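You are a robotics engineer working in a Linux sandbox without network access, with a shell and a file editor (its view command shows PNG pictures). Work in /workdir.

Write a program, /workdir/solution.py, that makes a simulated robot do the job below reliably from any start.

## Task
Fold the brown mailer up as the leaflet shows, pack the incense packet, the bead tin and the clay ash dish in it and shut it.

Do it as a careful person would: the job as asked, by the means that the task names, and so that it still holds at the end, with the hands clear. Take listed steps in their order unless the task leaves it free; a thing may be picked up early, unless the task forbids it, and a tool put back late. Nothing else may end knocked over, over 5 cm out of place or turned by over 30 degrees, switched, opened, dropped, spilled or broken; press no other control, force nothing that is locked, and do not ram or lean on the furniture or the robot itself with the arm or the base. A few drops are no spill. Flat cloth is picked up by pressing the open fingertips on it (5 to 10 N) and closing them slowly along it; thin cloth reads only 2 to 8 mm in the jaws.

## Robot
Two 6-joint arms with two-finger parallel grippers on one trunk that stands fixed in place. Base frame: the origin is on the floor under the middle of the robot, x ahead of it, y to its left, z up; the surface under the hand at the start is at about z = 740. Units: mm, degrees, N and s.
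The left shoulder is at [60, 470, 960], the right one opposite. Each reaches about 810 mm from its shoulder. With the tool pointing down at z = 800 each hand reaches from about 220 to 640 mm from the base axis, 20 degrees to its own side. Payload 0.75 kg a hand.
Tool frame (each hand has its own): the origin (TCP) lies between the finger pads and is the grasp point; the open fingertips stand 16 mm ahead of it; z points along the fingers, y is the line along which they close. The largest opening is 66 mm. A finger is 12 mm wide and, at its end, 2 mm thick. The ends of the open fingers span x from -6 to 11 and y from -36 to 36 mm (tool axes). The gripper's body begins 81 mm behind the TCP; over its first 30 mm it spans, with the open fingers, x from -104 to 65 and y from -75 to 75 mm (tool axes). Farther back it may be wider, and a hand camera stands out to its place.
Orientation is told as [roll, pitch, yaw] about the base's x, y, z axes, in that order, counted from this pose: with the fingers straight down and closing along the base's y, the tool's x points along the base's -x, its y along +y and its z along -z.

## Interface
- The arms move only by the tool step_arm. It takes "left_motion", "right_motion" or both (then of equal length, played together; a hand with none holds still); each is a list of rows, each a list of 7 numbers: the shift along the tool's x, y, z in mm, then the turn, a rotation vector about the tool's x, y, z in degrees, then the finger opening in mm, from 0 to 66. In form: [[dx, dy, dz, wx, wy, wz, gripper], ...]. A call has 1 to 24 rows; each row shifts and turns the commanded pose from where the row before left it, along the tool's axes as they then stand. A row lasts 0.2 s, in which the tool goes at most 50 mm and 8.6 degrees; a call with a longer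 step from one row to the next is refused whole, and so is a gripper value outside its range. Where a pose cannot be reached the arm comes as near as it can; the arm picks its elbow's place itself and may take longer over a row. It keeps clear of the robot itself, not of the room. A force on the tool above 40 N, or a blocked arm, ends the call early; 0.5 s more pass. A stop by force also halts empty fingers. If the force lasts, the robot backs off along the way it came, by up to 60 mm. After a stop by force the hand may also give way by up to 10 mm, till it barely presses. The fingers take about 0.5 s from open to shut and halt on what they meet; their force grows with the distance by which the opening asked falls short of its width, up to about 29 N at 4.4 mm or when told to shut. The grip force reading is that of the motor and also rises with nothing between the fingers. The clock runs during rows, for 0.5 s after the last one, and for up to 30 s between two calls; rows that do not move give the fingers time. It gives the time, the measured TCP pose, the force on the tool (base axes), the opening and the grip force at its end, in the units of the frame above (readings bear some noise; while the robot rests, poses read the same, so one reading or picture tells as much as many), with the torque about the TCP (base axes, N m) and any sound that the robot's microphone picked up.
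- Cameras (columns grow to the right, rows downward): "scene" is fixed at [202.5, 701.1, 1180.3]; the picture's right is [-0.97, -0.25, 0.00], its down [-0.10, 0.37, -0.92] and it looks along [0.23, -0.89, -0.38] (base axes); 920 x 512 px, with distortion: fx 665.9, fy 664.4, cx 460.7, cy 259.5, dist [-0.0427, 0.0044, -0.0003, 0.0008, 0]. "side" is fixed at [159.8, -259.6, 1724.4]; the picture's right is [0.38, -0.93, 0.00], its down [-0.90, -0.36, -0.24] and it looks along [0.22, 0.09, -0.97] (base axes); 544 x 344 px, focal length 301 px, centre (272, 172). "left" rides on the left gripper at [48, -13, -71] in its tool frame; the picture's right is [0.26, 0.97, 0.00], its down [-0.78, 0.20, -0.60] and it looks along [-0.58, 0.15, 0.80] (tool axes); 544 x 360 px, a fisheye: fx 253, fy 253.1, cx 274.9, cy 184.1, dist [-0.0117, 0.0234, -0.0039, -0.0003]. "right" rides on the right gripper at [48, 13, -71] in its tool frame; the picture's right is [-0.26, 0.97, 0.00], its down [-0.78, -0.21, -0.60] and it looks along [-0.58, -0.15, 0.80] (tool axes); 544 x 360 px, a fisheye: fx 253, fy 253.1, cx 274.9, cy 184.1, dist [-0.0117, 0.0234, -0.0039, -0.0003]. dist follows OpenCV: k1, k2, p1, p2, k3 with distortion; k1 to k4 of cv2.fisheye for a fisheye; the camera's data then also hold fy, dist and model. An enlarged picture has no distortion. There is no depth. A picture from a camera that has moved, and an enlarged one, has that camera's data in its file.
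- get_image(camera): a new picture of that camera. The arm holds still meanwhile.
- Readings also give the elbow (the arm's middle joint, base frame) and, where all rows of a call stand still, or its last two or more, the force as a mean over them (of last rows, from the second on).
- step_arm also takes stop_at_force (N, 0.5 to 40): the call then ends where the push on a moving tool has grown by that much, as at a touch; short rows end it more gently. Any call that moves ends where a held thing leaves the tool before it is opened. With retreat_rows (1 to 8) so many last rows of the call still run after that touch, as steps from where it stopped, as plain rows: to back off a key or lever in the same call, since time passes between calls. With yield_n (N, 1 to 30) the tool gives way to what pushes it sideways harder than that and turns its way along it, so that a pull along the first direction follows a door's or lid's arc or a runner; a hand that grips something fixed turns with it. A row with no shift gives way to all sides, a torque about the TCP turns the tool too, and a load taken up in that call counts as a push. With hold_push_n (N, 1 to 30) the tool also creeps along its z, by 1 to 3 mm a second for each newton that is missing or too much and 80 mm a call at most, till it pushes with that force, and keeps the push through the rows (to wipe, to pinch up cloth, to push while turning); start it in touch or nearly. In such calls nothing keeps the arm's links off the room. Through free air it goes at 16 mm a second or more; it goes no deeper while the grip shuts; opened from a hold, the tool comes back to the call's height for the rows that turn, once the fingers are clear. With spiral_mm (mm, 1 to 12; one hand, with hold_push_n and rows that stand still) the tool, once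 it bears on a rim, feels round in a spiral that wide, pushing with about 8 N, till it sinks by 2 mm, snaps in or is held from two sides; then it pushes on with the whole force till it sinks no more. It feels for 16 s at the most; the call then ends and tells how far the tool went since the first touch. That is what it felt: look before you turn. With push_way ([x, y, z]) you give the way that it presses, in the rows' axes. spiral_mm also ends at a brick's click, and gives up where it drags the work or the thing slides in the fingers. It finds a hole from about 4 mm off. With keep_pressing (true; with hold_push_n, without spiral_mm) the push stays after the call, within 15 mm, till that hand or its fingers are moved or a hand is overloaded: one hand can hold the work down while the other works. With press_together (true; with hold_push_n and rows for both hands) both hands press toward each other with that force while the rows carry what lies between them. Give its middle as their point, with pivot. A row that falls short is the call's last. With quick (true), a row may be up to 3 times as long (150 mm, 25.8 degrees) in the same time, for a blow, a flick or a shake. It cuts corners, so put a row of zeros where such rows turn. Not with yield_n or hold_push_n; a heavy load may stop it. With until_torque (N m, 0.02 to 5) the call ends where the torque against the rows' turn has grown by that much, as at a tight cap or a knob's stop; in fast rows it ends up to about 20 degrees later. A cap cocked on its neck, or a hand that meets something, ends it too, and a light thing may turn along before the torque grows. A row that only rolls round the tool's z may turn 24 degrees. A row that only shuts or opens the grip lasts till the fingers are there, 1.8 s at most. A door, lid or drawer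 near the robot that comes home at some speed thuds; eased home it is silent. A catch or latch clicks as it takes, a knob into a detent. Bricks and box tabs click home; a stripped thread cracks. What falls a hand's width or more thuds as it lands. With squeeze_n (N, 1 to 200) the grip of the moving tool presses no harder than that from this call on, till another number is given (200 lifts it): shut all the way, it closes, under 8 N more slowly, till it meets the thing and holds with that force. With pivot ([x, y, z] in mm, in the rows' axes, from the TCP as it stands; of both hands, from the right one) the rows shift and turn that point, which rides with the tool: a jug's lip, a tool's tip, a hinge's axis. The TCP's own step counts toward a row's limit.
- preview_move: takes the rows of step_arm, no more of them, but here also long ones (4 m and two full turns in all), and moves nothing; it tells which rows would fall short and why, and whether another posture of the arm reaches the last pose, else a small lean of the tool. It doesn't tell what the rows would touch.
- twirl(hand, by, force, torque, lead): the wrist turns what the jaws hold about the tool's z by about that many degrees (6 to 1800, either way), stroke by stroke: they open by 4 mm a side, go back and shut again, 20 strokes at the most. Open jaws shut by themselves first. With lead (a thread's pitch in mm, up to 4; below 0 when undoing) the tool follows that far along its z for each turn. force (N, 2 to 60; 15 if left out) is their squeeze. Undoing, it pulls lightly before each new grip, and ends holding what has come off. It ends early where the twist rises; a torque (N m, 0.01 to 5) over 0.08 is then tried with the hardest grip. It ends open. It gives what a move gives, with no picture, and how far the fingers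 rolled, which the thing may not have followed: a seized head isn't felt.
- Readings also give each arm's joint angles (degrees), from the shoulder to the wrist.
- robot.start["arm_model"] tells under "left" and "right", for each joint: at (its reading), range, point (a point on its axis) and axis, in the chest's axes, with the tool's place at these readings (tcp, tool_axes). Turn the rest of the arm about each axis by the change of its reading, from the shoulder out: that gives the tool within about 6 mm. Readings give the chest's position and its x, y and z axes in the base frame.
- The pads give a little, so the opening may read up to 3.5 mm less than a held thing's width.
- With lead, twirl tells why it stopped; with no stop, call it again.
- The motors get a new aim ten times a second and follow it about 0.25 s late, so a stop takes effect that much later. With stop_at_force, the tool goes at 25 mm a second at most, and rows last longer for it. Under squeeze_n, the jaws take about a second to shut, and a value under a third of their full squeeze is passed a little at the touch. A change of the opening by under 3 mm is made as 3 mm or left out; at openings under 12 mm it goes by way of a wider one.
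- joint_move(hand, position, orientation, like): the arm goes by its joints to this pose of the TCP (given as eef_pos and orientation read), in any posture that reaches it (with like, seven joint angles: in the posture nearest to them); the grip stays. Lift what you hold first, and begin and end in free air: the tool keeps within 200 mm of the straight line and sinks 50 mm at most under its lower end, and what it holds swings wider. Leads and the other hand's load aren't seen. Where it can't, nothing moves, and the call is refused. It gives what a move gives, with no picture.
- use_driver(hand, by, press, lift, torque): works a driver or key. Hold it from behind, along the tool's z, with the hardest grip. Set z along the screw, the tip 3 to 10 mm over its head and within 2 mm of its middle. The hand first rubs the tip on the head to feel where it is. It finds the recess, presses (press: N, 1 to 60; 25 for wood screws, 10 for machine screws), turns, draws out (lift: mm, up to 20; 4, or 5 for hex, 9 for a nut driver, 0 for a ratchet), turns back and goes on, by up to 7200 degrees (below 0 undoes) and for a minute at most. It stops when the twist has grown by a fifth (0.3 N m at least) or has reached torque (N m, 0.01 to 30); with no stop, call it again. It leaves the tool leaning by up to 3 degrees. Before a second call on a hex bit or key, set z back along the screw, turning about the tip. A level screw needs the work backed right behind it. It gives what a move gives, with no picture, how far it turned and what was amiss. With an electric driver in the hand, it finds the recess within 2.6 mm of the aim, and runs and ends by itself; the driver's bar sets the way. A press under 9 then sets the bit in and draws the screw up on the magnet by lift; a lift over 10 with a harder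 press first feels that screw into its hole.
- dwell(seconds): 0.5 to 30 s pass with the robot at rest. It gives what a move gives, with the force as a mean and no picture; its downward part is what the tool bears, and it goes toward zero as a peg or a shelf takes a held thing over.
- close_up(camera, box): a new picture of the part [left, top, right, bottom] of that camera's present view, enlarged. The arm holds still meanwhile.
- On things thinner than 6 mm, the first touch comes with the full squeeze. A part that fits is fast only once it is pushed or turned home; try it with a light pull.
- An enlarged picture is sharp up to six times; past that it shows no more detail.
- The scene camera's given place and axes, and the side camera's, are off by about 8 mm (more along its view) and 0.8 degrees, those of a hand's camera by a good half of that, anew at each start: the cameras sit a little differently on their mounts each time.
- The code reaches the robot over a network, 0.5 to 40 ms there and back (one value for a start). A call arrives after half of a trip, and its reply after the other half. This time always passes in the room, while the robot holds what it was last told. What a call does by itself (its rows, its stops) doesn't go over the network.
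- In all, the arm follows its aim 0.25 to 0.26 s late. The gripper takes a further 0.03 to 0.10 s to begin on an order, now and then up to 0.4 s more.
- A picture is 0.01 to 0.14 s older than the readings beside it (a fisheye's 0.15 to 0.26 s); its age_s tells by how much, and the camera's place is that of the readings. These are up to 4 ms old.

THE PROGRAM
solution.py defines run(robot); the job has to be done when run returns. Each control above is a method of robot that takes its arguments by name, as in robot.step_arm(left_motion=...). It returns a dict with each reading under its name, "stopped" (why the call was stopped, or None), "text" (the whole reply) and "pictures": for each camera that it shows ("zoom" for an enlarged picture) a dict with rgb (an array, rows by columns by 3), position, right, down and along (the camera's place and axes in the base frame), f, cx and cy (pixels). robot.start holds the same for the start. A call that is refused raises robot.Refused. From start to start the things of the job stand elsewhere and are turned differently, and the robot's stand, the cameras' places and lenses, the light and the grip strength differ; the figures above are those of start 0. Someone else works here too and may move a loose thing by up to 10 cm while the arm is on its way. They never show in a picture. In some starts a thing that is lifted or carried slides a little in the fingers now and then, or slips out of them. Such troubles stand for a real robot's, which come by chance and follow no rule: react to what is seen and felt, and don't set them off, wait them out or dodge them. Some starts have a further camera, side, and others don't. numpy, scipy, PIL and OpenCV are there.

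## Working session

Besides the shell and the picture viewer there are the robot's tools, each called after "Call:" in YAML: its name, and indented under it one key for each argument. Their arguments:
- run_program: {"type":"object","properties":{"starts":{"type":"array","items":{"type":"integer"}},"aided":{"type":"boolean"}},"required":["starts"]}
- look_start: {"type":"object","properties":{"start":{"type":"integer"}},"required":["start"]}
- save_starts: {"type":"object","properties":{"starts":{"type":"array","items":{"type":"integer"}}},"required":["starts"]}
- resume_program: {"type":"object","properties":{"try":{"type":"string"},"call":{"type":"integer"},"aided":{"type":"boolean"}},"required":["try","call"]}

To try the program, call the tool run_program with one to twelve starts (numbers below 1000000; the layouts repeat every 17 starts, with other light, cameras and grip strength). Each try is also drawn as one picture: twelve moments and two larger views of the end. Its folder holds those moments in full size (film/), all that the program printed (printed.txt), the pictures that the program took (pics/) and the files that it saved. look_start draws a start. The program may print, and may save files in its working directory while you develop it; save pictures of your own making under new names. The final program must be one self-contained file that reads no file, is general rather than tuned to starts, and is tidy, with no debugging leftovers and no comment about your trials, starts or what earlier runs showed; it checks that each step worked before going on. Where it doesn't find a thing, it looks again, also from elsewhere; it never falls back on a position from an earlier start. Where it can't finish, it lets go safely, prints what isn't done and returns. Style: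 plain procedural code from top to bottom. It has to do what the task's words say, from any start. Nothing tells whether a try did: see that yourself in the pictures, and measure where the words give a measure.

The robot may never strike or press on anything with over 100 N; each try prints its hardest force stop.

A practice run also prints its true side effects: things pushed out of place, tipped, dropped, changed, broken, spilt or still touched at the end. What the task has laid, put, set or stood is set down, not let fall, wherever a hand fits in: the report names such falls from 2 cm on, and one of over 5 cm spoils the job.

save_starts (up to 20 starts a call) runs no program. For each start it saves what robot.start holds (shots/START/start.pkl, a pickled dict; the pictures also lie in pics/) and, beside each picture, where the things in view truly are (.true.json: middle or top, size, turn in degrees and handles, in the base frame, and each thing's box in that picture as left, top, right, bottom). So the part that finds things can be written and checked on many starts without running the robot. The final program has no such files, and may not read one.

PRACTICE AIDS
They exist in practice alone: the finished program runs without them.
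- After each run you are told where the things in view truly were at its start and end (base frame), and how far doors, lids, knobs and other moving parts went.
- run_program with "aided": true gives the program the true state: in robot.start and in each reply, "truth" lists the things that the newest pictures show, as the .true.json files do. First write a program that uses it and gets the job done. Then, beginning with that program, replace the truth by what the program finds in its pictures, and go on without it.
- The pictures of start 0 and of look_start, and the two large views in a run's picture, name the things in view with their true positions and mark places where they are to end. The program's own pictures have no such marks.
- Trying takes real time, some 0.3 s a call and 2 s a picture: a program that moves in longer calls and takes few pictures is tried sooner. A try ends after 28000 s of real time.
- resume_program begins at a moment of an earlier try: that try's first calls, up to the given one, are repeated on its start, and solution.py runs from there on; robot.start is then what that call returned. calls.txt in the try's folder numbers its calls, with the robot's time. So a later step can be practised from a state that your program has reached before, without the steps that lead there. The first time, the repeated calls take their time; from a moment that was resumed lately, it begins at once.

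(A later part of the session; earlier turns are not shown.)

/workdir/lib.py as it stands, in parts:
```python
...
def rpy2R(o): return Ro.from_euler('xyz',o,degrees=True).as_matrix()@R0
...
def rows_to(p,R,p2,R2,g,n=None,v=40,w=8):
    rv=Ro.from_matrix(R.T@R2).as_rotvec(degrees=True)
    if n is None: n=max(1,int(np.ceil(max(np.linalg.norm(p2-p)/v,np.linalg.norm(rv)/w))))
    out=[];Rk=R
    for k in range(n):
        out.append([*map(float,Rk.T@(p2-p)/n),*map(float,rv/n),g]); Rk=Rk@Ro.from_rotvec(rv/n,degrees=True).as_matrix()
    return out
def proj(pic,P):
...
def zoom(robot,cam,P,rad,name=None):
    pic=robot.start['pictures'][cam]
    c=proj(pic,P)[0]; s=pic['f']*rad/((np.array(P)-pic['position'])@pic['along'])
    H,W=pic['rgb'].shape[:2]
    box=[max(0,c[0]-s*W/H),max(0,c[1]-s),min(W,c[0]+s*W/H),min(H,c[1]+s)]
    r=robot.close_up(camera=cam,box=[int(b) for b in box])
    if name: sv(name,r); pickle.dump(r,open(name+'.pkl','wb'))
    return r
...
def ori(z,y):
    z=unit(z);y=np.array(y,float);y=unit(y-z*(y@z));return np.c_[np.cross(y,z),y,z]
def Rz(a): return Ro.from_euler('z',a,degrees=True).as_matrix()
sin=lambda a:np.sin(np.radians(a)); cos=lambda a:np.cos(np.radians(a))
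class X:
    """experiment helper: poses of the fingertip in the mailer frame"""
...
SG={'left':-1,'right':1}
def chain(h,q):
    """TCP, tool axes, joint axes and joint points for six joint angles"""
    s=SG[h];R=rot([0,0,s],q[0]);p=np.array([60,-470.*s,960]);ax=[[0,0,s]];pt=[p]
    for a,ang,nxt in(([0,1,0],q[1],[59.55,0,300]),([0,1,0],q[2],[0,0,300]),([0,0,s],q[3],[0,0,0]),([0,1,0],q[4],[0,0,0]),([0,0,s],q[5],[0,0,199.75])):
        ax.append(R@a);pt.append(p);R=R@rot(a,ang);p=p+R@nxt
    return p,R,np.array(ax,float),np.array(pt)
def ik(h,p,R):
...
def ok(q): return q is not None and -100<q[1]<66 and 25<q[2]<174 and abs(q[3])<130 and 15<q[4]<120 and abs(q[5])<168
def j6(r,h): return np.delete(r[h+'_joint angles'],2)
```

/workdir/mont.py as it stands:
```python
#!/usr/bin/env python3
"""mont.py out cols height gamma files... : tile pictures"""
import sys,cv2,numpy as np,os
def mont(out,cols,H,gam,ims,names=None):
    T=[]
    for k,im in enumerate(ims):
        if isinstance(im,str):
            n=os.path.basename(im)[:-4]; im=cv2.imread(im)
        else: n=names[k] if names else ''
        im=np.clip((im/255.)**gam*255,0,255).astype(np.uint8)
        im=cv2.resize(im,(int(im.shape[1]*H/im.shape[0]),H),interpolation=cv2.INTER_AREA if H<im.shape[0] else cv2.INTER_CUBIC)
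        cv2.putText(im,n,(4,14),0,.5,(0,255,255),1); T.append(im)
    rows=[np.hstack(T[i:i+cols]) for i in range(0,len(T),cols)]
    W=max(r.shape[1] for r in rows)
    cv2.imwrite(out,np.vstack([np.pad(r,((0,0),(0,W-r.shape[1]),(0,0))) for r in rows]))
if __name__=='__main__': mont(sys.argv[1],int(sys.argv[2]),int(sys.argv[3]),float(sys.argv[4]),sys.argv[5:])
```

View /workdir/a.png

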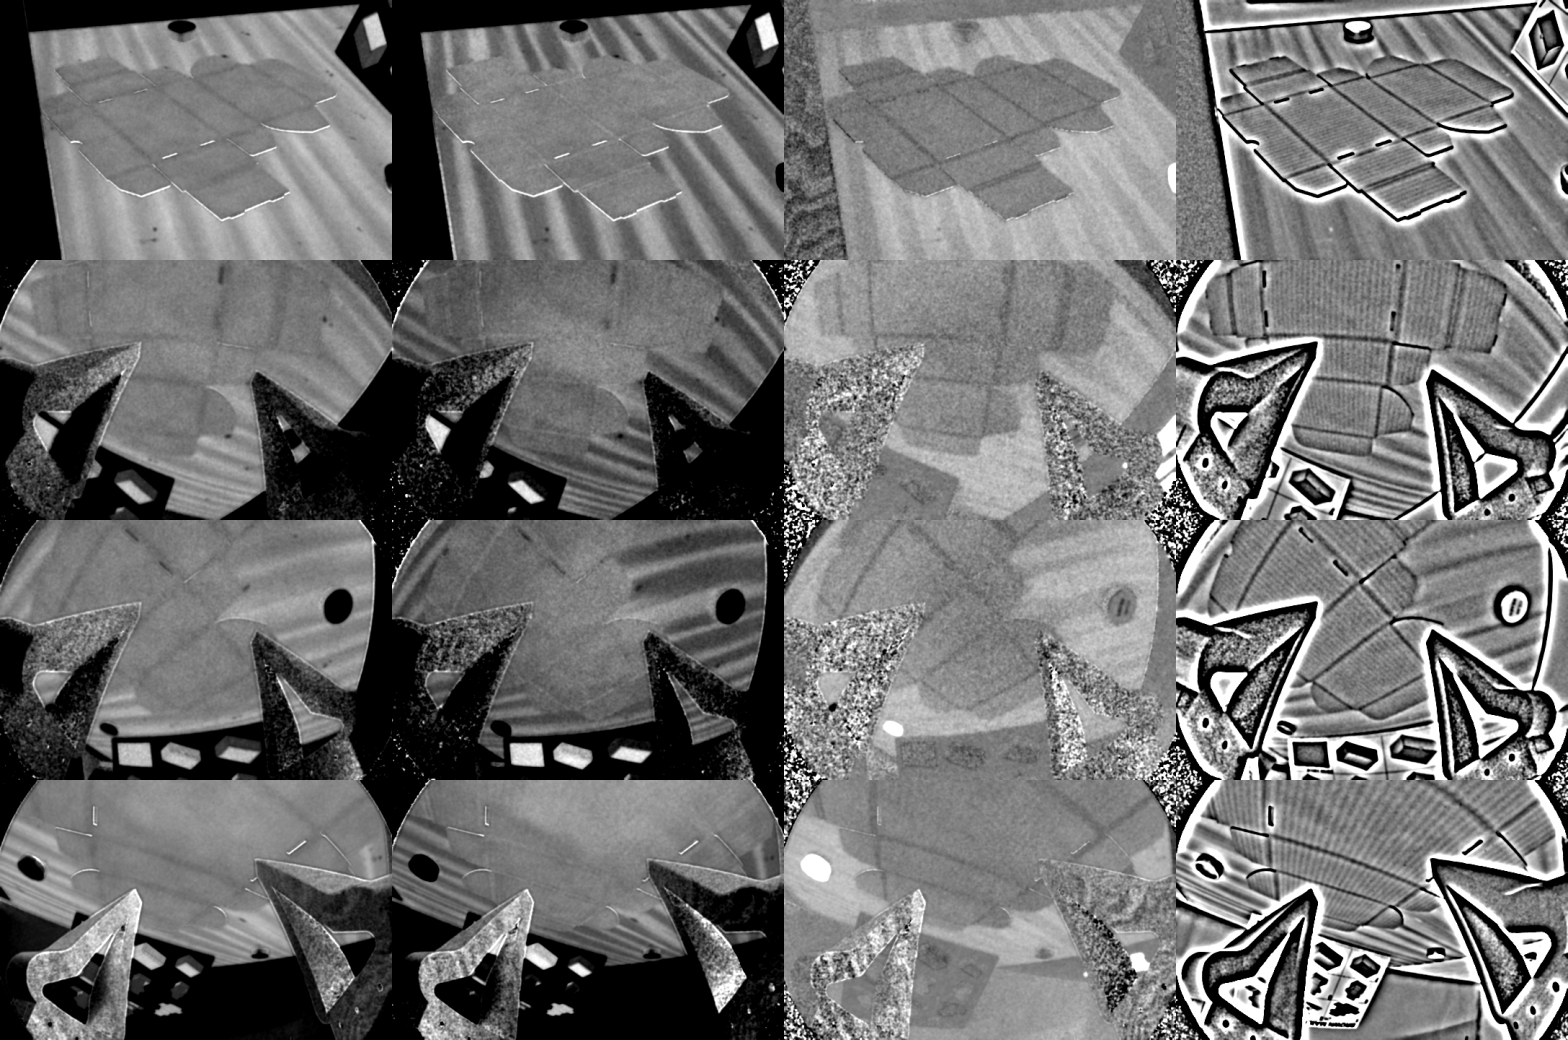

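```bash
cd /workdir; cat > vis.py <<'E'
from lib import *
TH=2.9
HALF=[(0,-106),(5,-107),(9,-110.5),(11,-116.9),(90.5,-116.9),(90.5,-115.3),(114.6,-113.1),(139.5,-99.4),(139.5,-60),(135.3,-56.2),None,(139,-55.3),(157,-55.3),(157,-51.3),(223.4,-48.4),(223.4,-40),None,(223.4,-17),(223.4,17),None,(223.4,40),(223.4,48.4),(157,51.3),(157,55.3),(139,55.3),None,(135.3,56.2),(139.5,60),(139.5,99.4),(114.6,113.1),(98,114.6),None,(101.6,125.4),(109.4,130.7),(120.3,142.6),(128.2,152.3),(135.9,163.2),(135.9,195.3),(82.8,214.1),(82.8,221),None,(77.5,223),(77.5,256),(75.5,265),(71,272),(64,276.4),(55.5,277.8),(0,277.8)]
CREASES=[((0,-54),(88,-54)),((0,54),(88,54)),((0,117),(80,117)),((0,219),(76,219)),((93.2,-50),(93.2,50)),((90,-112),(90,-60)),((90,60),(90,112)),((82,124),(82,210))]
def flat_samples(step=4.):
    P=[];N=[];K=[]
    for kind,segs in((0,[(a,b) for a,b in zip(HALF,HALF[1:]) if a and b]),(1,CREASES)):
        for a,b in segs:
            a=np.array(a,float);d=np.array(b)-a;L=np.linalg.norm(d);n=int(round(L/step))
            for k in range(n):
                for s in(1,-1):
                    p=a+d*(k+.5)/n;P.append([s*p[0],p[1],TH]);N.append([s*d[1]/L,-d[0]/L,0]);K.append(kind)
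    return np.array(P),np.array(N),np.array(K)
def features(pic):
    L=np.log(cv2.GaussianBlur(pic['rgb'].astype(np.float32),(0,0),.7)+3)
    F=2.5*L[...,1]-L[...,2]-1.5*L[...,0]
    Y=L[...,1];warm=L[...,0]-L[...,2]
    lit=np.percentile(Y,80)
    good=((warm>.3)&(Y>lit-1.0)).astype(np.uint8)
    good=cv2.morphologyEx(good,cv2.MORPH_CLOSE,np.ones((5,5),np.uint8))
    good=cv2.erode(good,np.ones((5,5),np.uint8),borderValue=0)
    return F,Y,good.astype(np.float32)
def samp(im,q):
    sh=q.shape[:-1];q=q.reshape(-1,2).astype(np.float32);n=len(q)
    q=np.pad(q,((0,-n%1024),(0,0))).reshape(-1,1024,2)
    return cv2.remap(im,q[...,0],q[...,1],cv2.INTER_LINEAR).ravel()[:n].reshape(sh)
def moved(pic,v):
    Q=Ro.from_rotvec(v[3:6],degrees=True).as_matrix()
    return {**pic,'position':pic['position']+v[:3],'right':Q@pic['right'],'down':Q@pic['down'],'along':Q@pic['along']}
from scipy.ndimage import gaussian_filter1d as g1
def fit_cam(pic,c,M,dbg=None):
    F,Y,good=features(pic)
    P,N,K=flat_samples();P=P@M.T+c;N=N@M.T
    face=(K==0)&(np.sum(N*(pic['position']-P),1)>0);P[face,2]-=TH
    T=np.cross(N,[0,0,1])
    def frame(v):
        cam=moved(pic,v);q=proj(cam,P);t=proj(cam,P+T)-q;t/=np.linalg.norm(t,axis=1)[:,None];n=np.c_[-t[:,1],t[:,0]]
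        o=np.sum(n*(proj(cam,P+N)-q),1);return q,t,n*np.sign(o)[:,None],np.abs(o)
    # coarse
    B=cv2.GaussianBlur(F*good,(0,0),3)/(cv2.GaussianBlur(good,(0,0),3)+1e-3)
    gx=np.clip(cv2.Sobel(B,-1,1,0)/8,-.01,.01)*good;gy=np.clip(cv2.Sobel(B,-1,0,1)/8,-.01,.01)*good
    q,t,n,o=frame(np.zeros(6));best=(-9,0);m=K==0
    for a in np.arange(-7,7.1,1.4):
      for b in np.arange(-7,7.1,1.4):
        for g in(-3,0,3):
            v=np.r_[0,0,0,a*pic['right']+b*pic['down']+g*pic['along']];q=proj(moved(pic,v),P[m])
            s=np.sum(samp(gx,q)*n[m,0]+samp(gy,q)*n[m,1])
            if s>best[0]: best=(s,v)
    v=best[1]
    for reach in(10,8,6,4,3,2.5,2.5):
        q,t,n,o=frame(v);u=np.arange(-reach-5,reach+5.1,.5)
        G=q[:,None,None]+u[None,:,None,None]*n[:,None,None]+np.arange(-3,4)[None,None,:,None]*t[:,None,None]
        okk=samp(good,G).min(2)>.9
        step=g1(samp(F,G).mean(2),2.6,order=1)*2/.012
        y=samp(Y,G).mean(2);line=np.where(o[:,None]>1.2,g1(y,5,order=2)*25,g1(y,3,order=2)*9)/.02
        R=np.where(K[:,None]==0,step,line);okk=cv2.erode(okk.astype(np.uint8),np.ones((1,9),np.uint8))>0
        R=np.where(okk&(np.abs(u)<=reach),R,0)
        i=np.argmax(np.minimum(R,3)*np.exp(-.5*(u/reach)**2),1);ii=np.arange(len(P))
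        i=np.clip(i,1,len(u)-2);a,b,cc=R[ii,i-1],R[ii,i],R[ii,i+1]
        d=u[i]+.5*np.clip((cc-a)/np.maximum(2*(2*b-a-cc),1e-6),-1,1)
        w=np.clip((b-.3)/.5,0,1)*(a>0)*(cc>0)
        J=np.stack([np.sum((proj(moved(pic,v+e*.01),P)-q)*n,1)*100 for e in np.eye(6)],1)
        dv=np.zeros(6);pr=np.diag(1/np.array([15,15,15,6,6,6.])**2)
        for _ in range(6):
            r=d-J@dv;W=w/(1+(r/max(.7,reach/4))**2)**2
            H=J.T@(J*W[:,None])+pr;dv=np.linalg.solve(H,J.T@(W*d)-pr@v)
        v=v+dv
    if dbg is not None:
        im=pic['rgb'][:,:,::-1].copy();im=cv2.resize(im,None,fx=2,fy=2)
        for p,ww in zip(proj(moved(pic,v),P),W):
            if np.abs(p).max()<3000: cv2.circle(im,(int(p[0]*2+.5),int(p[1]*2+.5)),2,(0,255,0) if ww>.3 else (255,0,0),-1)
        dbg.append(im)
    return v,H,W.sum(),np.sqrt(np.sum(W*r*r)/W.sum()),[np.sum((W*r/np.maximum(o,.1))[K==0])/np.sum(W[K==0])]
E
cat > t4.py <<'E'
from vis import *
from mont import mont
dbg=[];res={}
for s in (13,4):
    c,M,D=pickle.load(open(f'runs/008_start{s}/cal.pkl','rb'))
    for i,(h,r,pic) in enumerate(D):
        if s==4 and 24<i<32: continue
        t=time.time()
        o=fit_cam(pic,c,M,dbg if s==13 and i in(0,2,3,5,40,41) else None);res[s,i]=o
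        if i%3==0: print(s,i,h,o[0],np.sqrt(np.diag(np.linalg.inv(o[1]))),'%.0f %.2f %.2f'%(o[2],o[3],o[4][0]),round(time.time()-t,2))
pickle.dump(res,open('calfit.pkl','wb'))
mont('a.png',3,400,1,dbg)
E
python3 t4.py
```

```text
13 0 scene [ -1.1 -13.1  -7.3  -0.8  -0.3   0.3] [0.8 0.6 0.8 0.  0.  0. ] 249 0.41 0.02 0.13
13 3 left [-2.  -0.9 -0.7  2.1 -4.5 -6.2] [0.5 0.4 0.7 0.1 0.1 0.1] 169 0.33 -0.02 0.1
13 6 left [-2.   7.3 -0.2  0.4 -2.3 -3.2] [0.6 1.  0.3 0.2 0.1 0.1] 125 0.43 -0.17 0.1
13 9 left [ 7.3 10.4  6.4 -1.   0.9 -1.9] [0.5 0.8 0.4 0.2 0.1 0.1] 176 0.37 -0.00 0.1
13 12 left [11.8 15.5  1.8  0.7 -0.1 -6.3] [0.4 0.6 0.3 0.1 0.1 0.1] 146 0.44 -0.10 0.1
13 15 left [ 2.4  1.7  1.1  0.9 -0.3 -1.6] [0.5 0.4 0.5 0.1 0.1 0.1] 184 0.32 -0.04 0.1
13 18 left [-2.7  9.7 -0.7 -2.7 -2.6 -4.6] [0.4 0.4 0.4 0.1 0.1 0.1] 151 0.35 0.16 0.1
13 21 left [ 2.7  3.1  5.8  2.3 -1.3 -3.6] [0.5 0.4 0.4 0.1 0.1 0.1] 139 0.35 -0.14 0.1
13 24 left [ 0.4  6.3 -3.1 -4.2 -0.9 -3.8] [0.7 1.1 0.5 0.2 0.2 0.1] 115 0.44 -0.11 0.1
13 27 left [ 0.5 -1.6  5.4  0.7 -1.  -1.3] [0.5 0.6 0.5 0.2 0.1 0.1] 142 0.35 0.07 0.1
13 30 left [ 7.4 -1.2  5.7  0.6  0.8 -2.3] [0.5 0.5 0.4 0.1 0.1 0.1] 150 0.36 -0.17 0.1
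13 33 right [ 1.   8.5 -9.3 -1.  -3.2  2.4] [0.4 0.7 0.3 0.2 0.1 0.1] 176 0.37 0.04 0.1
13 36 right [-4.4 12.1 -0.1 -0.8 -1.7  2.6] [0.3 0.8 0.5 0.2 0.2 0.2] 92 0.38 -0.12 0.1
13 39 right [ 4.3  6.1 -3.3  0.  -1.   2. ] [0.4 0.3 0.4 0.1 0.1 0.1] 151 0.35 0.15 0.1
13 42 right [ 0.2  7.6 -3.6 -1.7 -1.5  4. ] [0.4 0.2 0.3 0.1 0.1 0.1] 181 0.33 0.06 0.1
13 45 right [-1.8  3.7 -6.8 -1.  -3.8  3. ] [0.3 0.5 0.3 0.1 0.1 0.1] 161 0.38 -0.00 0.1
13 48 right [-9.6 20.  -2.9 -0.7 -1.6 -0.8] [0.3 0.3 0.4 0.1 0.1 0.1] 129 0.34 -0.05 0.1
13 51 right [ -8.2   2.5 -13.4  -1.9  -3.6   0.9] [0.5 0.8 0.3 0.2 0.1 0.1] 138 0.36 0.08 0.1
13 54 right [-3.5 17.1 -4.5 -1.5 -3.5  3. ] [0.3 0.5 0.3 0.1 0.1 0.1] 146 0.38 -0.07 0.1
13 57 right [-3.9  8.6  1.2 -0.9 -0.9 -0.1] [0.8 1.  0.7 0.2 0.2 0.1] 115 0.39 -0.01 0.1
13 60 right [-14.3  22.8  -8.4  -2.6  -2.4   0.5] [0.5 0.4 0.5 0.1 0.1 0.1] 162 0.38 0.00 0.1
4 0 scene [18.7  7.6 -0.5 -1.2  3.4 -0.4] [0.7 0.7 1.1 0.1 0.1 0. ] 90 0.46 0.02 0.11
4 3 left [-5.8  1.6  9.5 -1.  -1.9 -0.8] [0.4 0.6 0.4 0.1 0.1 0.1] 166 0.39 -0.00 0.1
4 6 left [-10.5  -3.1   4.3   2.6  -3.   -1.3] [0.5 0.7 0.3 0.2 0.1 0.1] 159 0.40 0.07 0.1
4 9 left [-7.9 -4.   3.4  2.7 -2.6 -0.9] [0.7 0.4 0.4 0.1 0.2 0.1] 128 0.38 -0.02 0.1
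4 12 left [-2.   5.1 -1.7  1.6 -0.3 -0.4] [0.4 0.3 0.5 0.1 0.1 0.1] 136 0.38 -0.14 0.1
4 15 left [-4.3 -0.3  7.7 -0.1 -3.1  1.1] [0.6 0.4 0.6 0.1 0.1 0.1] 163 0.39 -0.02 0.11
4 18 left [-9.5  5.5  6.5 -1.3 -2.5 -2.4] [0.3 0.6 0.3 0.1 0.1 0.1] 143 0.41 -0.13 0.1
4 21 left [-16.1  -4.3   7.6   0.   -4.1  -2.1] [0.4 0.8 0.5 0.2 0.1 0.1] 134 0.41 -0.10 0.1
4 24 left [-12.4  -6.5   1.1   3.1  -2.4  -1.1] [0.5 0.6 0.2 0.1 0.1 0.1] 159 0.37 -0.10 0.1
4 33 right [5.  0.  3.7 0.  0.4 0.8] [0.3 0.6 0.3 0.1 0.1 0.1] 209 0.31 -0.11 0.1
4 36 right [ 1.6  4.7  2.5 -0.1  2.1 -1. ] [0.4 0.7 0.4 0.2 0.1 0.1] 137 0.35 0.08 0.11
4 39 right [ 3.3  5.  -0.  -0.7  1.1  0.2] [0.6 0.5 0.5 0.1 0.2 0.1] 169 0.33 0.03 0.1
4 42 right [ 1.5  5.5  1.6 -0.5  1.7 -1. ] [0.3 0.5 0.3 0.1 0.1 0.1] 152 0.36 0.14 0.1
4 45 right [ 6.1  8.3 -2.9 -0.2  0.1  2.2] [0.4 0.6 0.3 0.1 0.1 0.1] 229 0.36 -0.01 0.1
4 48 right [ 1.5  0.   1.2 -1.4  1.5  0.2] [0.3 0.5 0.3 0.1 0.1 0.1] 147 0.37 0.10 0.1
4 51 right [-0.7  5.4 -0.3 -0.2  0.7  1.6] [0.4 0.6 0.2 0.2 0.1 0.1] 94 0.36 -0.02 0.1
4 54 right [ 3.3 10.6 -1.3  2.1  0.2  2.3] [0.3 0.4 0.3 0.1 0.1 0.1] 169 0.39 -0.06 0.11
4 57 right [ 3.1  3.2  5.3 -1.3  1.9  3. ] [0.4 0.7 0.4 0.2 0.2 0.1] 103 0.39 0.01 0.1
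4 60 right [ 1.1  5.9 -0.9  0.1  0.9  0.3] [0.5 0.7 0.4 0.2 0.1 0.1] 121 0.40 0.00 0.11
```

View /workdir/a.png

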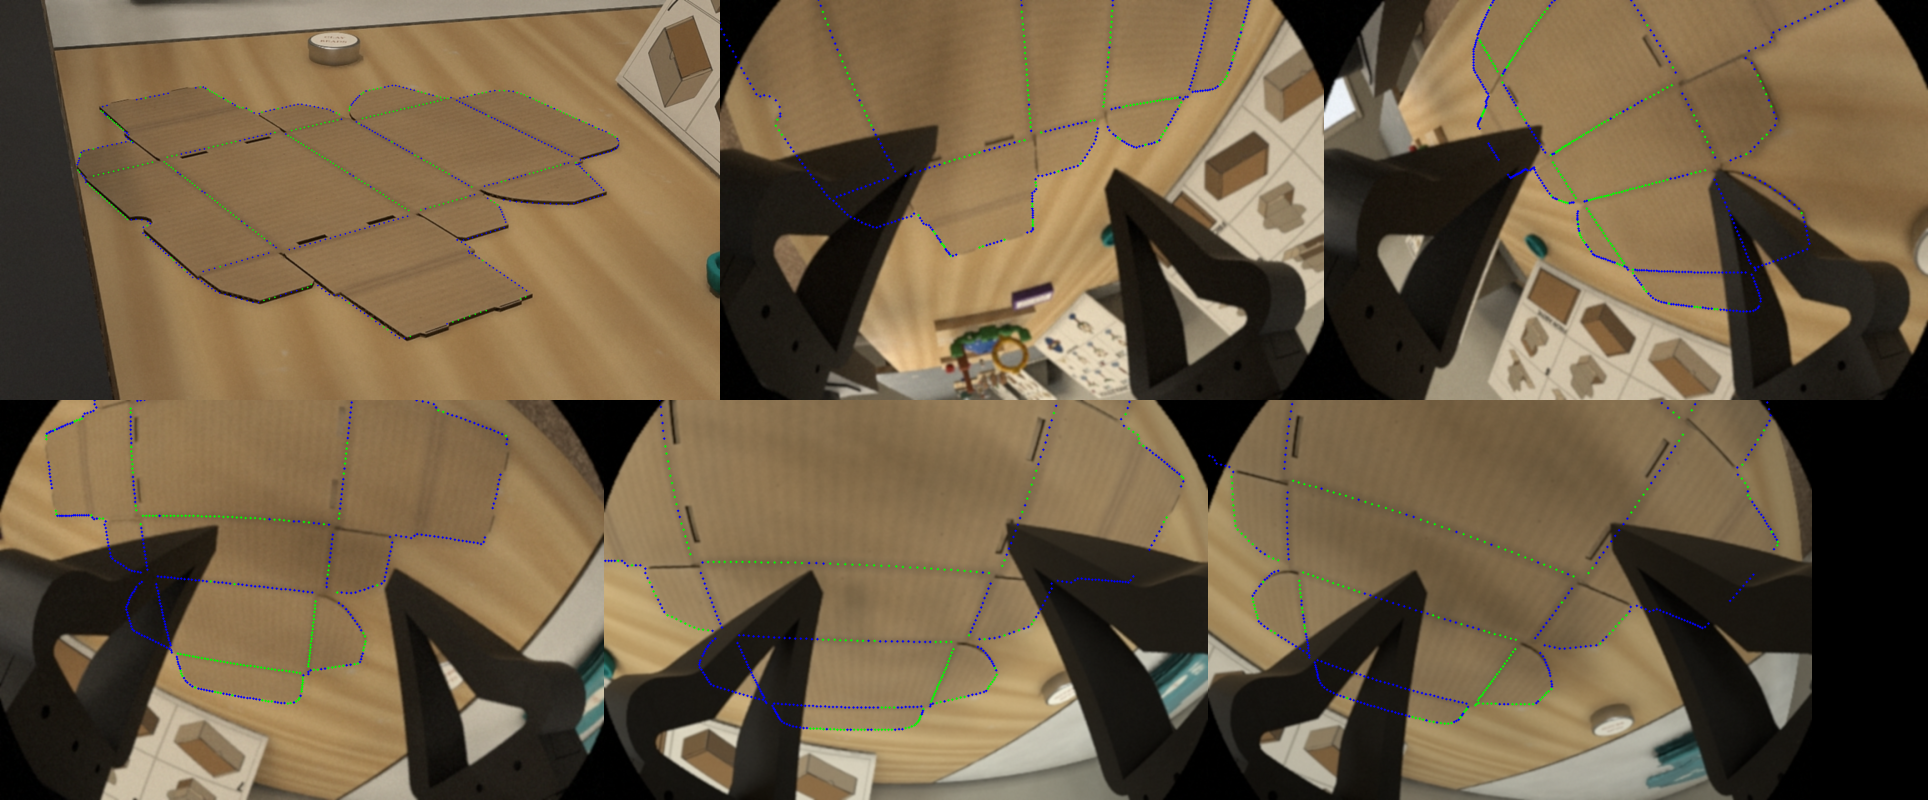

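```bash
cd /workdir; cat > t5.py <<'E'
from vis import *
from mont import mont
res=pickle.load(open('calfit.pkl','rb'))
c,M,D=pickle.load(open(f'runs/008_start13/cal.pkl','rb'))
S=3
u,v=np.meshgrid(np.arange(-235,235,1/S),np.arange(285,-125,-1/S))
P=c+u[...,None]*M[:,0]+v[...,None]*M[:,1]+[0,0,TH]
aF=aY=W=0
for i,(h,r,pic) in enumerate(D):
    if r is None: continue
    F,Y,good=features(pic);q=proj(moved(pic,res[13,i][0]),P.reshape(-1,3)).reshape(*u.shape,2)
    w=samp(good,q)/np.linalg.norm(P-pic['position'],axis=2)**3*1e7
    hp=lambda A:A-cv2.GaussianBlur(A*good,(0,0),20)/(cv2.GaussianBlur(good,(0,0),20)+1e-3)
    aF=aF+samp(hp(F),q)*w;aY=aY+samp(hp(Y),q)*w;W=W+w
Ps,N,K=flat_samples(6)
out=[]
for A,sc in((aF,2000),(aY,900)):
    o=np.dstack([np.clip(128+A/(W+1e-9)*sc,0,255).astype(np.uint8)]*3).copy()
    for p in Ps: cv2.circle(o,(int(round((p[0]+235)*S)),int(round((285-p[1])*S))),1,(0,0,255),-1)
    out.append(o)
cv2.imwrite('a.png',np.hstack([out[0][:,:705],out[1][:,705:]]))
E
python3 t5.py
```

```text
(no output)
```

View /workdir/a.png

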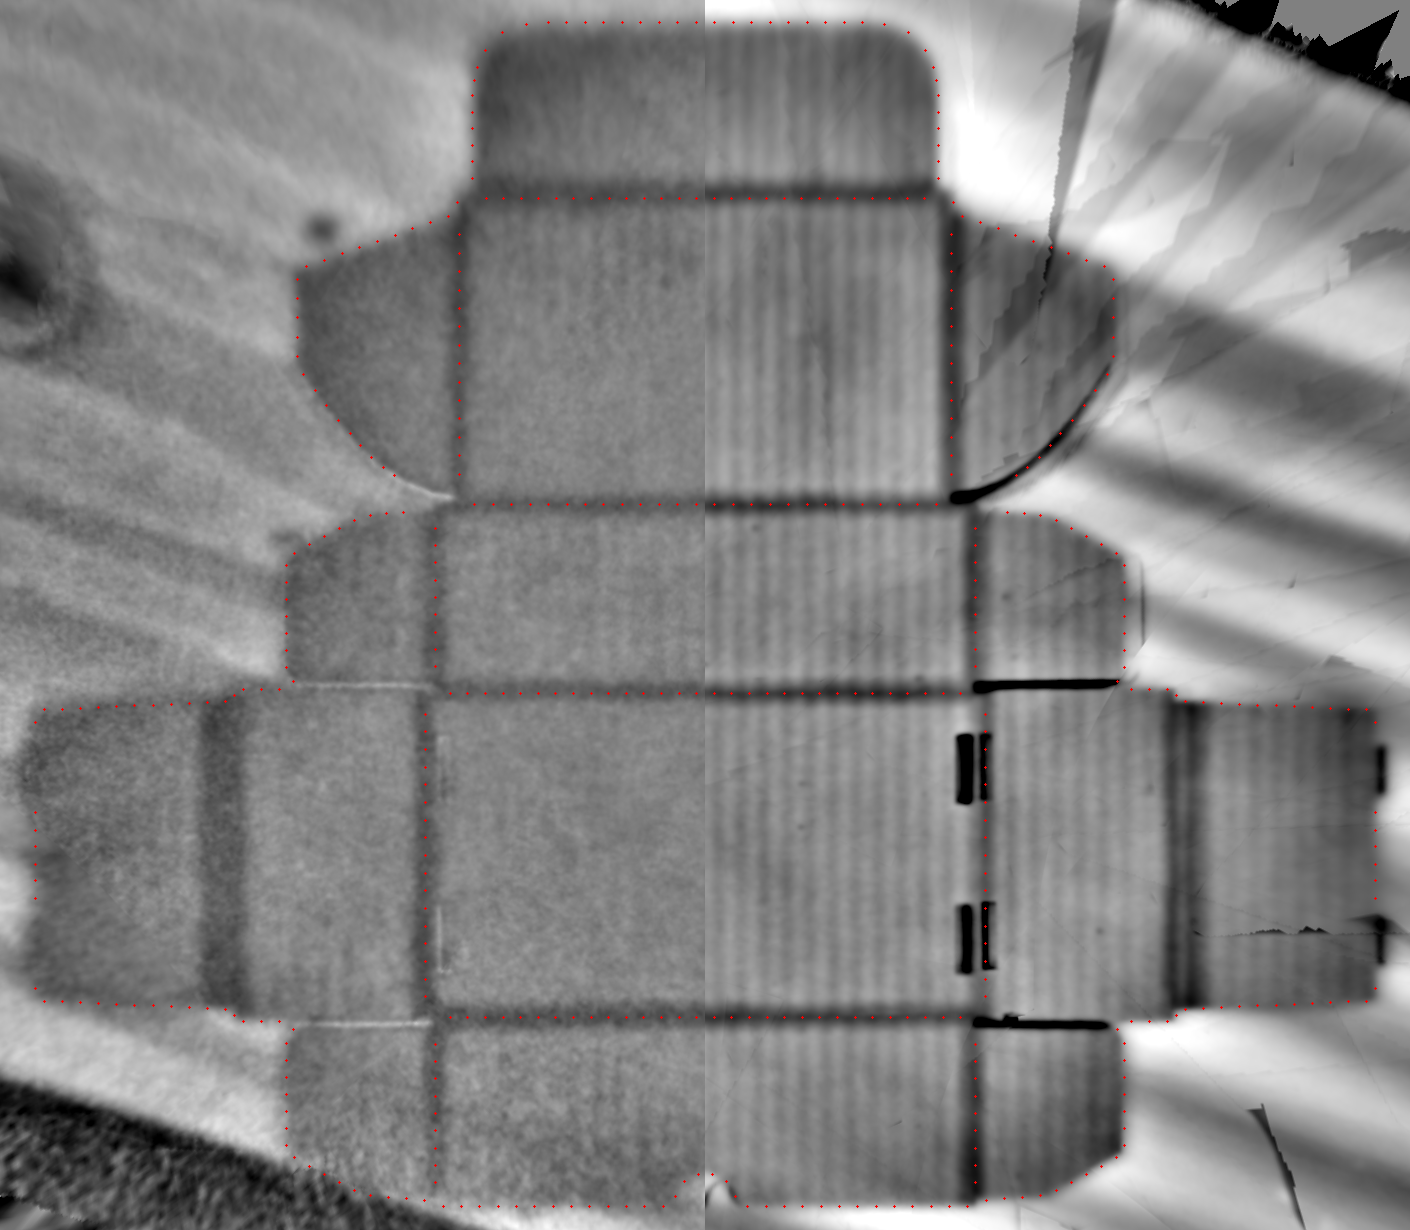

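```bash
cd /workdir; cat >> lib.py <<'E'
def joint_path(h,C,p,R):
    q0=ik(h,*C);q1=ik(h,p,R)
    for n in range(1,60):
        W=[C]+[chain(h,q0+(q1-q0)*k/n)[:2] for k in range(1,n)]+[(p,R)]
        if all(np.linalg.norm(a[0]-b[0])<45 and np.degrees(Ro.from_matrix(a[1].T@b[1]).magnitude())<8 for a,b in zip(W,W[1:])) and np.abs(q1-q0).max()/n<12: return W[1:]
E
cat > solution.py <<'E'
import sys; sys.path.insert(0,'/workdir')
from lib import *
def run(robot):
    x=X(robot);rng=np.random.default_rng(1);D=[]
    park={'left':[250,380,1000],'right':[250,-380,1050]}
    def goto(h,p,R):
        rows=[]
        for w in joint_path(h,x.C[h],np.array(p,float),R): rows+=rows_to(*x.C[h],*w,66,n=1);x.C[h]=w
        rows+=[[0,0,0,0,0,0,66]]*3
        for i in range(0,len(rows),24): x.r=robot.step_arm(**{h+'_motion':rows[i:i+24]})
    for h in park: goto(h,park[h],rpy2R([0,0,0]))
    for c in('scene','side'): D.append((c,None,zoom(robot,c,x.c+x.M@[0,70,0],230 if c=='side' else 150)['pictures']['zoom']))
    for h in park:
        n=0;s=-SG[h]
        while n<18:
            t=rng.uniform(0,45);d=rng.uniform(-70,80);yaw=rng.uniform(-120,60)*s
            z=np.array([sin(t)*sin(d),-s*sin(t)*cos(d),-cos(t)])
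            R=ori(z,Rz(yaw)@[0,1,0]);p=x.c+x.M@[rng.uniform(-130,50)*s,rng.uniform(-30,120),rng.uniform(80,150)]
            q=ik(h,p,R)
            if not ok(q) or (p-200*z)[0]<230 or q[4]<22: continue
            n+=1
            for k in range(2):
                if k:
                    dq=rng.choice([-1,1],6)*[2,1.5,1.5,4,4,4]
                    goto(h,*chain(h,q+dq)[:2])
                goto(h,p,R);r=x.r
                D.append((h,{k:v for k,v in r.items() if k.startswith(h)}|{'cmd':(p,R),'q':q,'dq':dq if k else None},robot.get_image(camera=h)['pictures'][h]))
                if np.abs(j6(r,h)-q).max()>4: print(h,q,j6(r,h)-q,r['stopped'] or '')
        goto(h,park[h],rpy2R([0,0,0]))
    pickle.dump((x.c,x.M,D),open('cal.pkl','wb'))
E
python3 - <<'E'
s=open('/workdir/vis.py').read()
s=s[:s.index('def fit_cam')]
s=s.replace("((0,219),(76,219))","((0,220.5),(76,220.5))").replace("((93.2,-50),(93.2,50)),","((93.2,-14),(93.2,14)),((93.2,42),(93.2,50)),((93.2,-50),(93.2,-42)),((160,-48),(160,48)),((86.6,19),(86.6,37)),((86.6,-37),(86.6,-19)),")
s+='''
def fit_cam(pic,c,M,dbg=None,v0=None):
    F,Y,good=features(pic)
    P,N,K=flat_samples();wide=np.where(np.abs(np.abs(P[:,0])-160)<.1,4.5,2.4)*(K==1);P=P@M.T+c;N=N@M.T
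    face=(K==0)&(np.sum(N*(pic['position']-P),1)>0);P[face,2]-=TH
    T=np.cross(N,[0,0,1])
    def frame(v):
        cam=moved(pic,v);q=proj(cam,P);t=proj(cam,P+T)-q;t/=np.linalg.norm(t,axis=1)[:,None];n=np.c_[-t[:,1],t[:,0]]
        o=np.sum(n*(proj(cam,P+N)-q),1);return q,t,n*np.sign(o)[:,None],np.abs(o)
    B=cv2.GaussianBlur(F*good,(0,0),3)/(cv2.GaussianBlur(good,(0,0),3)+1e-3)
    gx=np.clip(cv2.Sobel(B,-1,1,0)/8,-.01,.01)*good;gy=np.clip(cv2.Sobel(B,-1,0,1)/8,-.01,.01)*good
    q,t,n,o=frame(np.zeros(6));m=K==0;cand=[]
    rng=np.random.default_rng(0)
    def score(v):
        q=proj(moved(pic,v),P[m]);return np.sum(samp(gx,q)*n[m,0]+samp(gy,q)*n[m,1])
    V=rng.normal(size=(400,6))*[8,8,6,3,3,3]
    for sp in(.4,.25,.15,.1,.05):
        S=np.array([score(v) for v in V]);top=V[np.argsort(-S)[:12]]
        V=np.r_[top,np.repeat(top,14,0)+rng.normal(size=(168,6))*[8,8,6,3,3,3]*sp]
    v=top[0]
    for reach in(10,8,6,5,4,3,2.5,2.5):
        q,t,n,o=frame(v);u=np.arange(-30,30.1,.5)
        G=q[:,None,None]+u[None,:,None,None]*n[:,None,None]+np.arange(-3,4,1.5)[None,None,:,None]*t[:,None,None]
        okk=samp(good,G).min(2)>.9
        R=g1(samp(F,G).mean(2),3.5,order=1)*2/.010
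        y=samp(Y,G).mean(2);sg=np.round(np.clip(wide*o*2,2,14))
        for s_ in np.unique(sg[K==1]):
            k=(K==1)&(sg==s_);R[k]=g1(y[k],s_,order=2)*s_**2/.018
        okk=cv2.erode(okk.astype(np.uint8),np.ones((1,13),np.uint8))>0
        R=np.where(okk&(np.abs(u)<=reach+1),R,0)
        pk=np.where((R>=np.roll(R,1,1))&(R>=np.roll(R,-1,1)),R,0)
        i=np.argmax(np.minimum(pk,2)*np.exp(-.5*(u/reach)**2),1);ii=np.arange(len(P))
        i=np.clip(i,1,len(u)-2);a,b,cc=R[ii,i-1],R[ii,i],R[ii,i+1]
        d=u[i]+.5*np.clip((cc-a)/np.maximum(2*(2*b-a-cc),1e-6),-1,1)
        w=np.clip((b-.3)/.5,0,1)*(a>0)*(cc>0)
        J=np.stack([np.sum((proj(moved(pic,v+e*.01),P)-q)*n,1)*100 for e in np.eye(6)],1)
        dv=np.zeros(6);pr=np.diag(1/np.array([15,15,15,6,6,6.])**2)
        for _ in range(6):
            r=d-J@dv;W=w/(1+(r/max(1.5,reach/2.5))**2)**2
            H=J.T@(J*W[:,None])+pr;dv=np.linalg.solve(H,J.T@(W*d)-pr@v)
        v=v+dv
    if dbg is not None:
        im=pic['rgb'][:,:,::-1].copy();im=cv2.resize(im,None,fx=2,fy=2)
        for p,ww in zip(proj(moved(pic,v),P),W):
            if np.abs(p).max()<3000: cv2.circle(im,(int(p[0]*2+.5),int(p[1]*2+.5)),2,(0,255,0) if ww>.3 else (255,0,0),-1)
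        dbg.append(im)
    return v,H,W.sum(),np.sqrt(np.sum(W*r*r)/W.sum()),W.sum()/max(1,(okk[:,60]).sum())
'''
open('/workdir/vis.py','w').write(s)
E
```

```text
(no output)
```

Call:
run_program:
  starts: [4,13,8]
  aided: true

```text
start 4: the program ran to its end; ended at 229 s after 186 calls; force stops 0; side effects: none; picture: runs/009_start4/film.png
truly, at the start (base frame, mm): brown mailer middle [373.0, -67.0, 741.0], turned -77.0 degrees; incense packet middle [321.0, -357.0, 749.0], turned 145.0 degrees; brown mailer inside top [377.0, -66.0, 743.0], turned -77.0 degrees; bead tin middle [567.0, 291.0, 749.0], turned 32.0 degrees; clay ash dish middle [567.0, -237.0, 748.0], turned -143.0 degrees; brown mailer left outer wall middle [345.0, 55.0, 741.0], turned to -0.0 degrees (shut 90.0, open 0.0); brown mailer left wall top middle [337.0, 89.0, 741.0], turned to 0.0 degrees (shut 90.0, open 0.0); brown mailer left inner wall middle [329.0, 122.0, 741.0], turned to 0.0 degrees (shut 90.0, open 0.0); brown mailer left back ear middle [429.0, 63.0, 741.0], turned to 0.0 degrees (shut 90.0, open 0.0); brown mailer left front ear middle [265.0, 25.0, 741.0], turned to -0.0 degrees (shut 90.0, open 0.0); brown mailer right front ear middle [317.0, -197.0, 741.0], turned to -0.0 degrees (shut 90.0, open 0.0); brown mailer right wall top middle [410.0, -222.0, 741.0], turned to 0.0 degrees (shut 90.0, open 0.0); brown mailer right outer wall middle [402.0, -188.0, 741.0], turned to -0.0 degrees (shut 90.0, open 0.0); brown mailer right inner wall middle [418.0, -256.0, 741.0], turned to 0.0 degrees (shut 90.0, open 0.0); brown mailer back wall middle [457.0, -47.0, 741.0], turned to -0.0 degrees (shut 90.0, open 0.0); brown mailer front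 wall middle [290.0, -86.0, 741.0], turned to 0.0 degrees (shut 90.0, open 0.0)
truly, at the end (base frame, mm): brown mailer middle [373.0, -67.0, 741.0], turned -77.0 degrees; incense packet middle [321.0, -357.0, 749.0], turned 145.0 degrees; brown mailer inside top [377.0, -66.0, 743.0], turned -77.0 degrees; bead tin middle [567.0, 291.0, 749.0], turned 32.0 degrees; clay ash dish middle [567.0, -237.0, 748.0], turned -143.0 degrees; clay trunk middle [420.0, -463.0, 810.0], turned -90.0 degrees; clay bough middle [475.0, -405.0, 784.0], turned 0.0 degrees; brown mailer right front ear middle [317.0, -197.0, 741.0], turned to -0.0 degrees (shut 90.0, open 0.0); clay wreath middle [517.0, -463.0, 809.0], turned 0.0 degrees; brown mailer right inner wall middle [418.0, -256.0, 741.0], turned to 0.0 degrees (shut 90.0, open 0.0); brown mailer left inner wall middle [329.0, 122.0, 741.0], turned to 0.0 degrees (shut 90.0, open 0.0); pegged painting block middle [475.0, -435.0, 756.0], turned -90.0 degrees; brown mailer right wall top middle [410.0, -222.0, 741.0], turned to 0.0 degrees (shut 90.0, open 0.0); brown mailer right outer wall middle [402.0, -188.0, 741.0], turned to -0.0 degrees (shut 90.0, open 0.0); brown mailer left wall top middle [337.0, 89.0, 741.0], turned to 0.0 degrees (shut 90.0, open 0.0); brown mailer left outer wall middle [345.0, 55.0, 741.0], turned to -0.0 degrees (shut 90.0, open 0.0)
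truly, parts that move: brown mailer left outer wall turns from 90 (shut) to 0 (open) degrees: -0 at the start, -0 to -0 on the way, -0 at the end; brown mailer left wall top turns from 90 (shut) to 0 (open) degrees: 0 at the start, 0 to 0 on the way, 0 at the end; brown mailer left inner wall turns from 90 (shut) to 0 (open) degrees: 0 at the start, 0 to 0 on the way, 0 at the end; brown mailer left back ear turns from 90 (shut) to 0 (open) degrees: 0 at the start, 0 to 0 on the way, 0 at the end; brown mailer left front ear turns from 90 (shut) to 0 (open) degrees: -0 at the start, -0 to -0 on the way, -0 at the end; brown mailer right front ear turns from 90 (shut) to 0 (open) degrees: -0 at the start, -0 to -0 on the way, -0 at the end; brown mailer right wall top turns from 90 (shut) to 0 (open) degrees: 0 at the start, 0 to 0 on the way, 0 at the end; brown mailer right outer wall turns from 90 (shut) to 0 (open) degrees: -0 at the start, -0 to -0 on the way, -0 at the end

start 13: the program ran to its end; ended at 230 s after 187 calls; force stops 0; side effects: none; picture: runs/009_start13/film.png
truly, at the start (base frame, mm): brown mailer middle [334.0, 12.0, 741.0], turned -72.0 degrees; incense packet middle [500.0, -375.0, 749.0], turned -170.0 degrees; brown mailer inside top [338.0, 13.0, 743.0], turned -72.0 degrees; bead tin middle [446.0, 296.0, 749.0], turned -21.0 degrees; clay ash dish middle [586.0, -210.0, 748.0], turned 59.0 degrees; brown mailer left outer wall middle [295.0, 130.0, 741.0], turned to -0.0 degrees (shut 90.0, open 0.0); brown mailer left back ear middle [378.0, 146.0, 741.0], turned to 0.0 degrees (shut 90.0, open 0.0); brown mailer back wall middle [415.0, 39.0, 741.0], turned to -0.0 degrees (shut 90.0, open 0.0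); brown mailer left wall top middle [284.0, 164.0, 741.0], turned to 0.0 degrees (shut 90.0, open 0.0); brown mailer left front ear middle [219.0, 93.0, 741.0], turned to -0.0 degrees (shut 90.0, open 0.0); brown mailer front wall middle [253.0, -15.0, 741.0], turned to 0.0 degrees (shut 90.0, open 0.0); brown mailer left inner wall middle [273.0, 196.0, 741.0], turned to 0.0 degrees (shut 90.0, open 0.0); brown mailer left lid wing middle [462.0, 165.0, 741.0], turned to 0.0 degrees (shut 90.0, open 0.0); brown mailer lid middle [495.0, 65.0, 741.0], turned to -0.0 degrees (shut 90.0, open 0.0); brown mailer right back ear middle [450.0, -70.0, 741.0], turned to 0.0 degrees (shut 90.0, open 0.0); brown mailer right inner wall middle [395.0, -173.0, 741.0], turned to 0.0 degrees (shut 90.0, open 0.0)
truly, at the end (base frame, mm): brown mailer middle [334.0, 12.0, 741.0], turned -72.0 degrees; incense packet middle [500.0, -375.0, 749.0], turned -170.0 degrees; brown mailer inside top [338.0, 13.0, 743.0], turned -72.0 degrees; bead tin middle [446.0, 296.0, 749.0], turned -21.0 degrees; clay ash dish middle [586.0, -210.0, 748.0], turned 59.0 degrees; clay trunk middle [370.0, -513.0, 810.0], turned -90.0 degrees; brown mailer left inner wall middle [273.0, 196.0, 741.0], turned to 0.0 degrees (shut 90.0, open 0.0); clay bough middle [425.0, -455.0, 784.0], turned 0.0 degrees; brown mailer left wall top middle [284.0, 164.0, 741.0], turned to 0.0 degrees (shut 90.0, open 0.0); folded teal t-shirt middle [385.0, 600.0, 771.0], turned -89.0 degrees; clay wreath middle [467.0, -513.0, 809.0], turned 0.0 degrees; pegged painting block middle [425.0, -485.0, 756.0], turned -90.0 degrees; brown mailer left outer wall middle [295.0, 130.0, 741.0], turned to -0.0 degrees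 (shut 90.0, open 0.0); folded teal t-shirt middle [390.0, 607.0, 750.0], turned -91.0 degrees; brown mailer left back ear middle [378.0, 146.0, 741.0], turned to 0.0 degrees (shut 90.0, open 0.0); brown mailer left front ear middle [219.0, 93.0, 741.0], turned to -0.0 degrees (shut 90.0, open 0.0)
truly, parts that move: brown mailer left outer wall turns from 90 (shut) to 0 (open) degrees: -0 at the start, -0 to -0 on the way, -0 at the end; brown mailer left back ear turns from 90 (shut) to 0 (open) degrees: 0 at the start, 0 to 0 on the way, 0 at the end; brown mailer back wall turns from 90 (shut) to 0 (open) degrees: -0 at the start, -0 to -0 on the way, -0 at the end; brown mailer left wall top turns from 90 (shut) to 0 (open) degrees: 0 at the start, 0 to 0 on the way, 0 at the end; brown mailer left front ear turns from 90 (shut) to 0 (open) degrees: -0 at the start, -0 to -0 on the way, -0 at the end; brown mailer front wall turns from 90 (shut) to 0 (open) degrees: 0 at the start, 0 to 0 on the way, 0 at the end; brown mailer left inner wall turns from 90 (shut) to 0 (open) degrees: 0 at the start, 0 to 0 on the way, 0 at the end; brown mailer left lid wing turns from 90 (shut) to 0 (open) degrees: 0 at the start, 0 to 0 on the way, 0 at the end

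start 8: the program ran to its end; ended at 220 s after 187 calls; force stops 0; side effects: none; picture: runs/009_start8/film.png
truly, at the start (base frame, mm): brown mailer middle [361.0, -25.0, 741.0], turned -110.0 degrees; incense packet middle [405.0, -299.0, 749.0], turned -31.0 degrees; brown mailer inside top [365.0, -26.0, 743.0], turned -110.0 degrees; bead tin middle [547.0, 171.0, 749.0], turned -144.0 degrees; clay ash dish middle [541.0, -300.0, 748.0], turned -173.0 degrees; brown mailer left front ear middle [321.0, 111.0, 741.0], turned to -0.0 degrees (shut 90.0, open 0.0); brown mailer left outer wall middle [404.0, 92.0, 741.0], turned to -0.0 degrees (shut 90.0, open 0.0); brown mailer front wall middle [281.0, 5.0, 741.0], turned to 0.0 degrees (shut 90.0, open 0.0); brown mailer left wall top middle [416.0, 125.0, 741.0], turned to 0.0 degrees (shut 90.0, open 0.0); brown mailer right inner wall middle [294.0, -207.0, 741.0], turned to 0.0 degrees (shut 90.0, open 0.0); brown mailer left inner wall middle [428.0, 157.0, 741.0], turned to 0.0 degrees (shut 90.0, open 0.0); brown mailer left back ear middle [479.0, 53.0, 741.0], turned to 0.0 degrees (shut 90.0, open 0.0); brown mailer right wall top middle [305.0, -175.0, 741.0], turned to 0.0 degrees (shut 90.0, open 0.0); clay bough middle [475.0, -455.0, 784.0], turned 0.0 degrees; brown mailer back wall middle [441.0, -55.0, 741.0], turned to -0.0 degrees (shut 90.0, open 0.0); clay trunk middle [420.0, -513.0, 810.0], turned -90.0 degrees
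truly, at the end (base frame, mm): brown mailer middle [361.0, -25.0, 741.0], turned -110.0 degrees; incense packet middle [405.0, -299.0, 749.0], turned -31.0 degrees; brown mailer inside top [365.0, -26.0, 743.0], turned -110.0 degrees; bead tin middle [547.0, 171.0, 749.0], turned -144.0 degrees; clay ash dish middle [541.0, -300.0, 748.0], turned -173.0 degrees; clay trunk middle [420.0, -513.0, 810.0], turned -90.0 degrees; brown mailer right inner wall middle [294.0, -207.0, 741.0], turned to 0.0 degrees (shut 90.0, open 0.0); clay bough middle [475.0, -455.0, 784.0], turned 0.0 degrees; brown mailer right wall top middle [305.0, -175.0, 741.0], turned to 0.0 degrees (shut 90.0, open 0.0); folded teal t-shirt middle [435.0, 600.0, 771.0], turned -89.0 degrees; brown mailer left front ear middle [321.0, 111.0, 741.0], turned to -0.0 degrees (shut 90.0, open 0.0); brown mailer left inner wall middle [428.0, 157.0, 741.0], turned to 0.0 degrees (shut 90.0, open 0.0); brown mailer right outer wall middle [318.0, -142.0, 741.0], turned to -0.0 degrees (shut 90.0, open 0.0); clay wreath middle [517.0, -513.0, 809.0], turned 0.0 degrees; folded teal t-shirt middle [440.0, 607.0, 750.0], turned -91.0 degrees; pegged painting block middle [475.0, -485.0, 756.0], turned -90.0 degrees
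truly, parts that move: brown mailer left front ear turns from 90 (shut) to 0 (open) degrees: -0 at the start, -0 to -0 on the way, -0 at the end; brown mailer left outer wall turns from 90 (shut) to 0 (open) degrees: -0 at the start, -0 to -0 on the way, -0 at the end; brown mailer front wall turns from 90 (shut) to 0 (open) degrees: 0 at the start, 0 to 0 on the way, 0 at the end; brown mailer left wall top turns from 90 (shut) to 0 (open) degrees: 0 at the start, 0 to 0 on the way, 0 at the end; brown mailer right inner wall turns from 90 (shut) to 0 (open) degrees: 0 at the start, 0 to 0 on the way, 0 at the end; brown mailer left inner wall turns from 90 (shut) to 0 (open) degrees: 0 at the start, 0 to 0 on the way, 0 at the end; brown mailer left back ear turns from 90 (shut) to 0 (open) degrees: 0 at the start, 0 to 0 on the way, 0 at the end; brown mailer right wall top turns from 90 (shut) to 0 (open) degrees: 0 at the start, 0 to 0 on the way, 0 at the end
```

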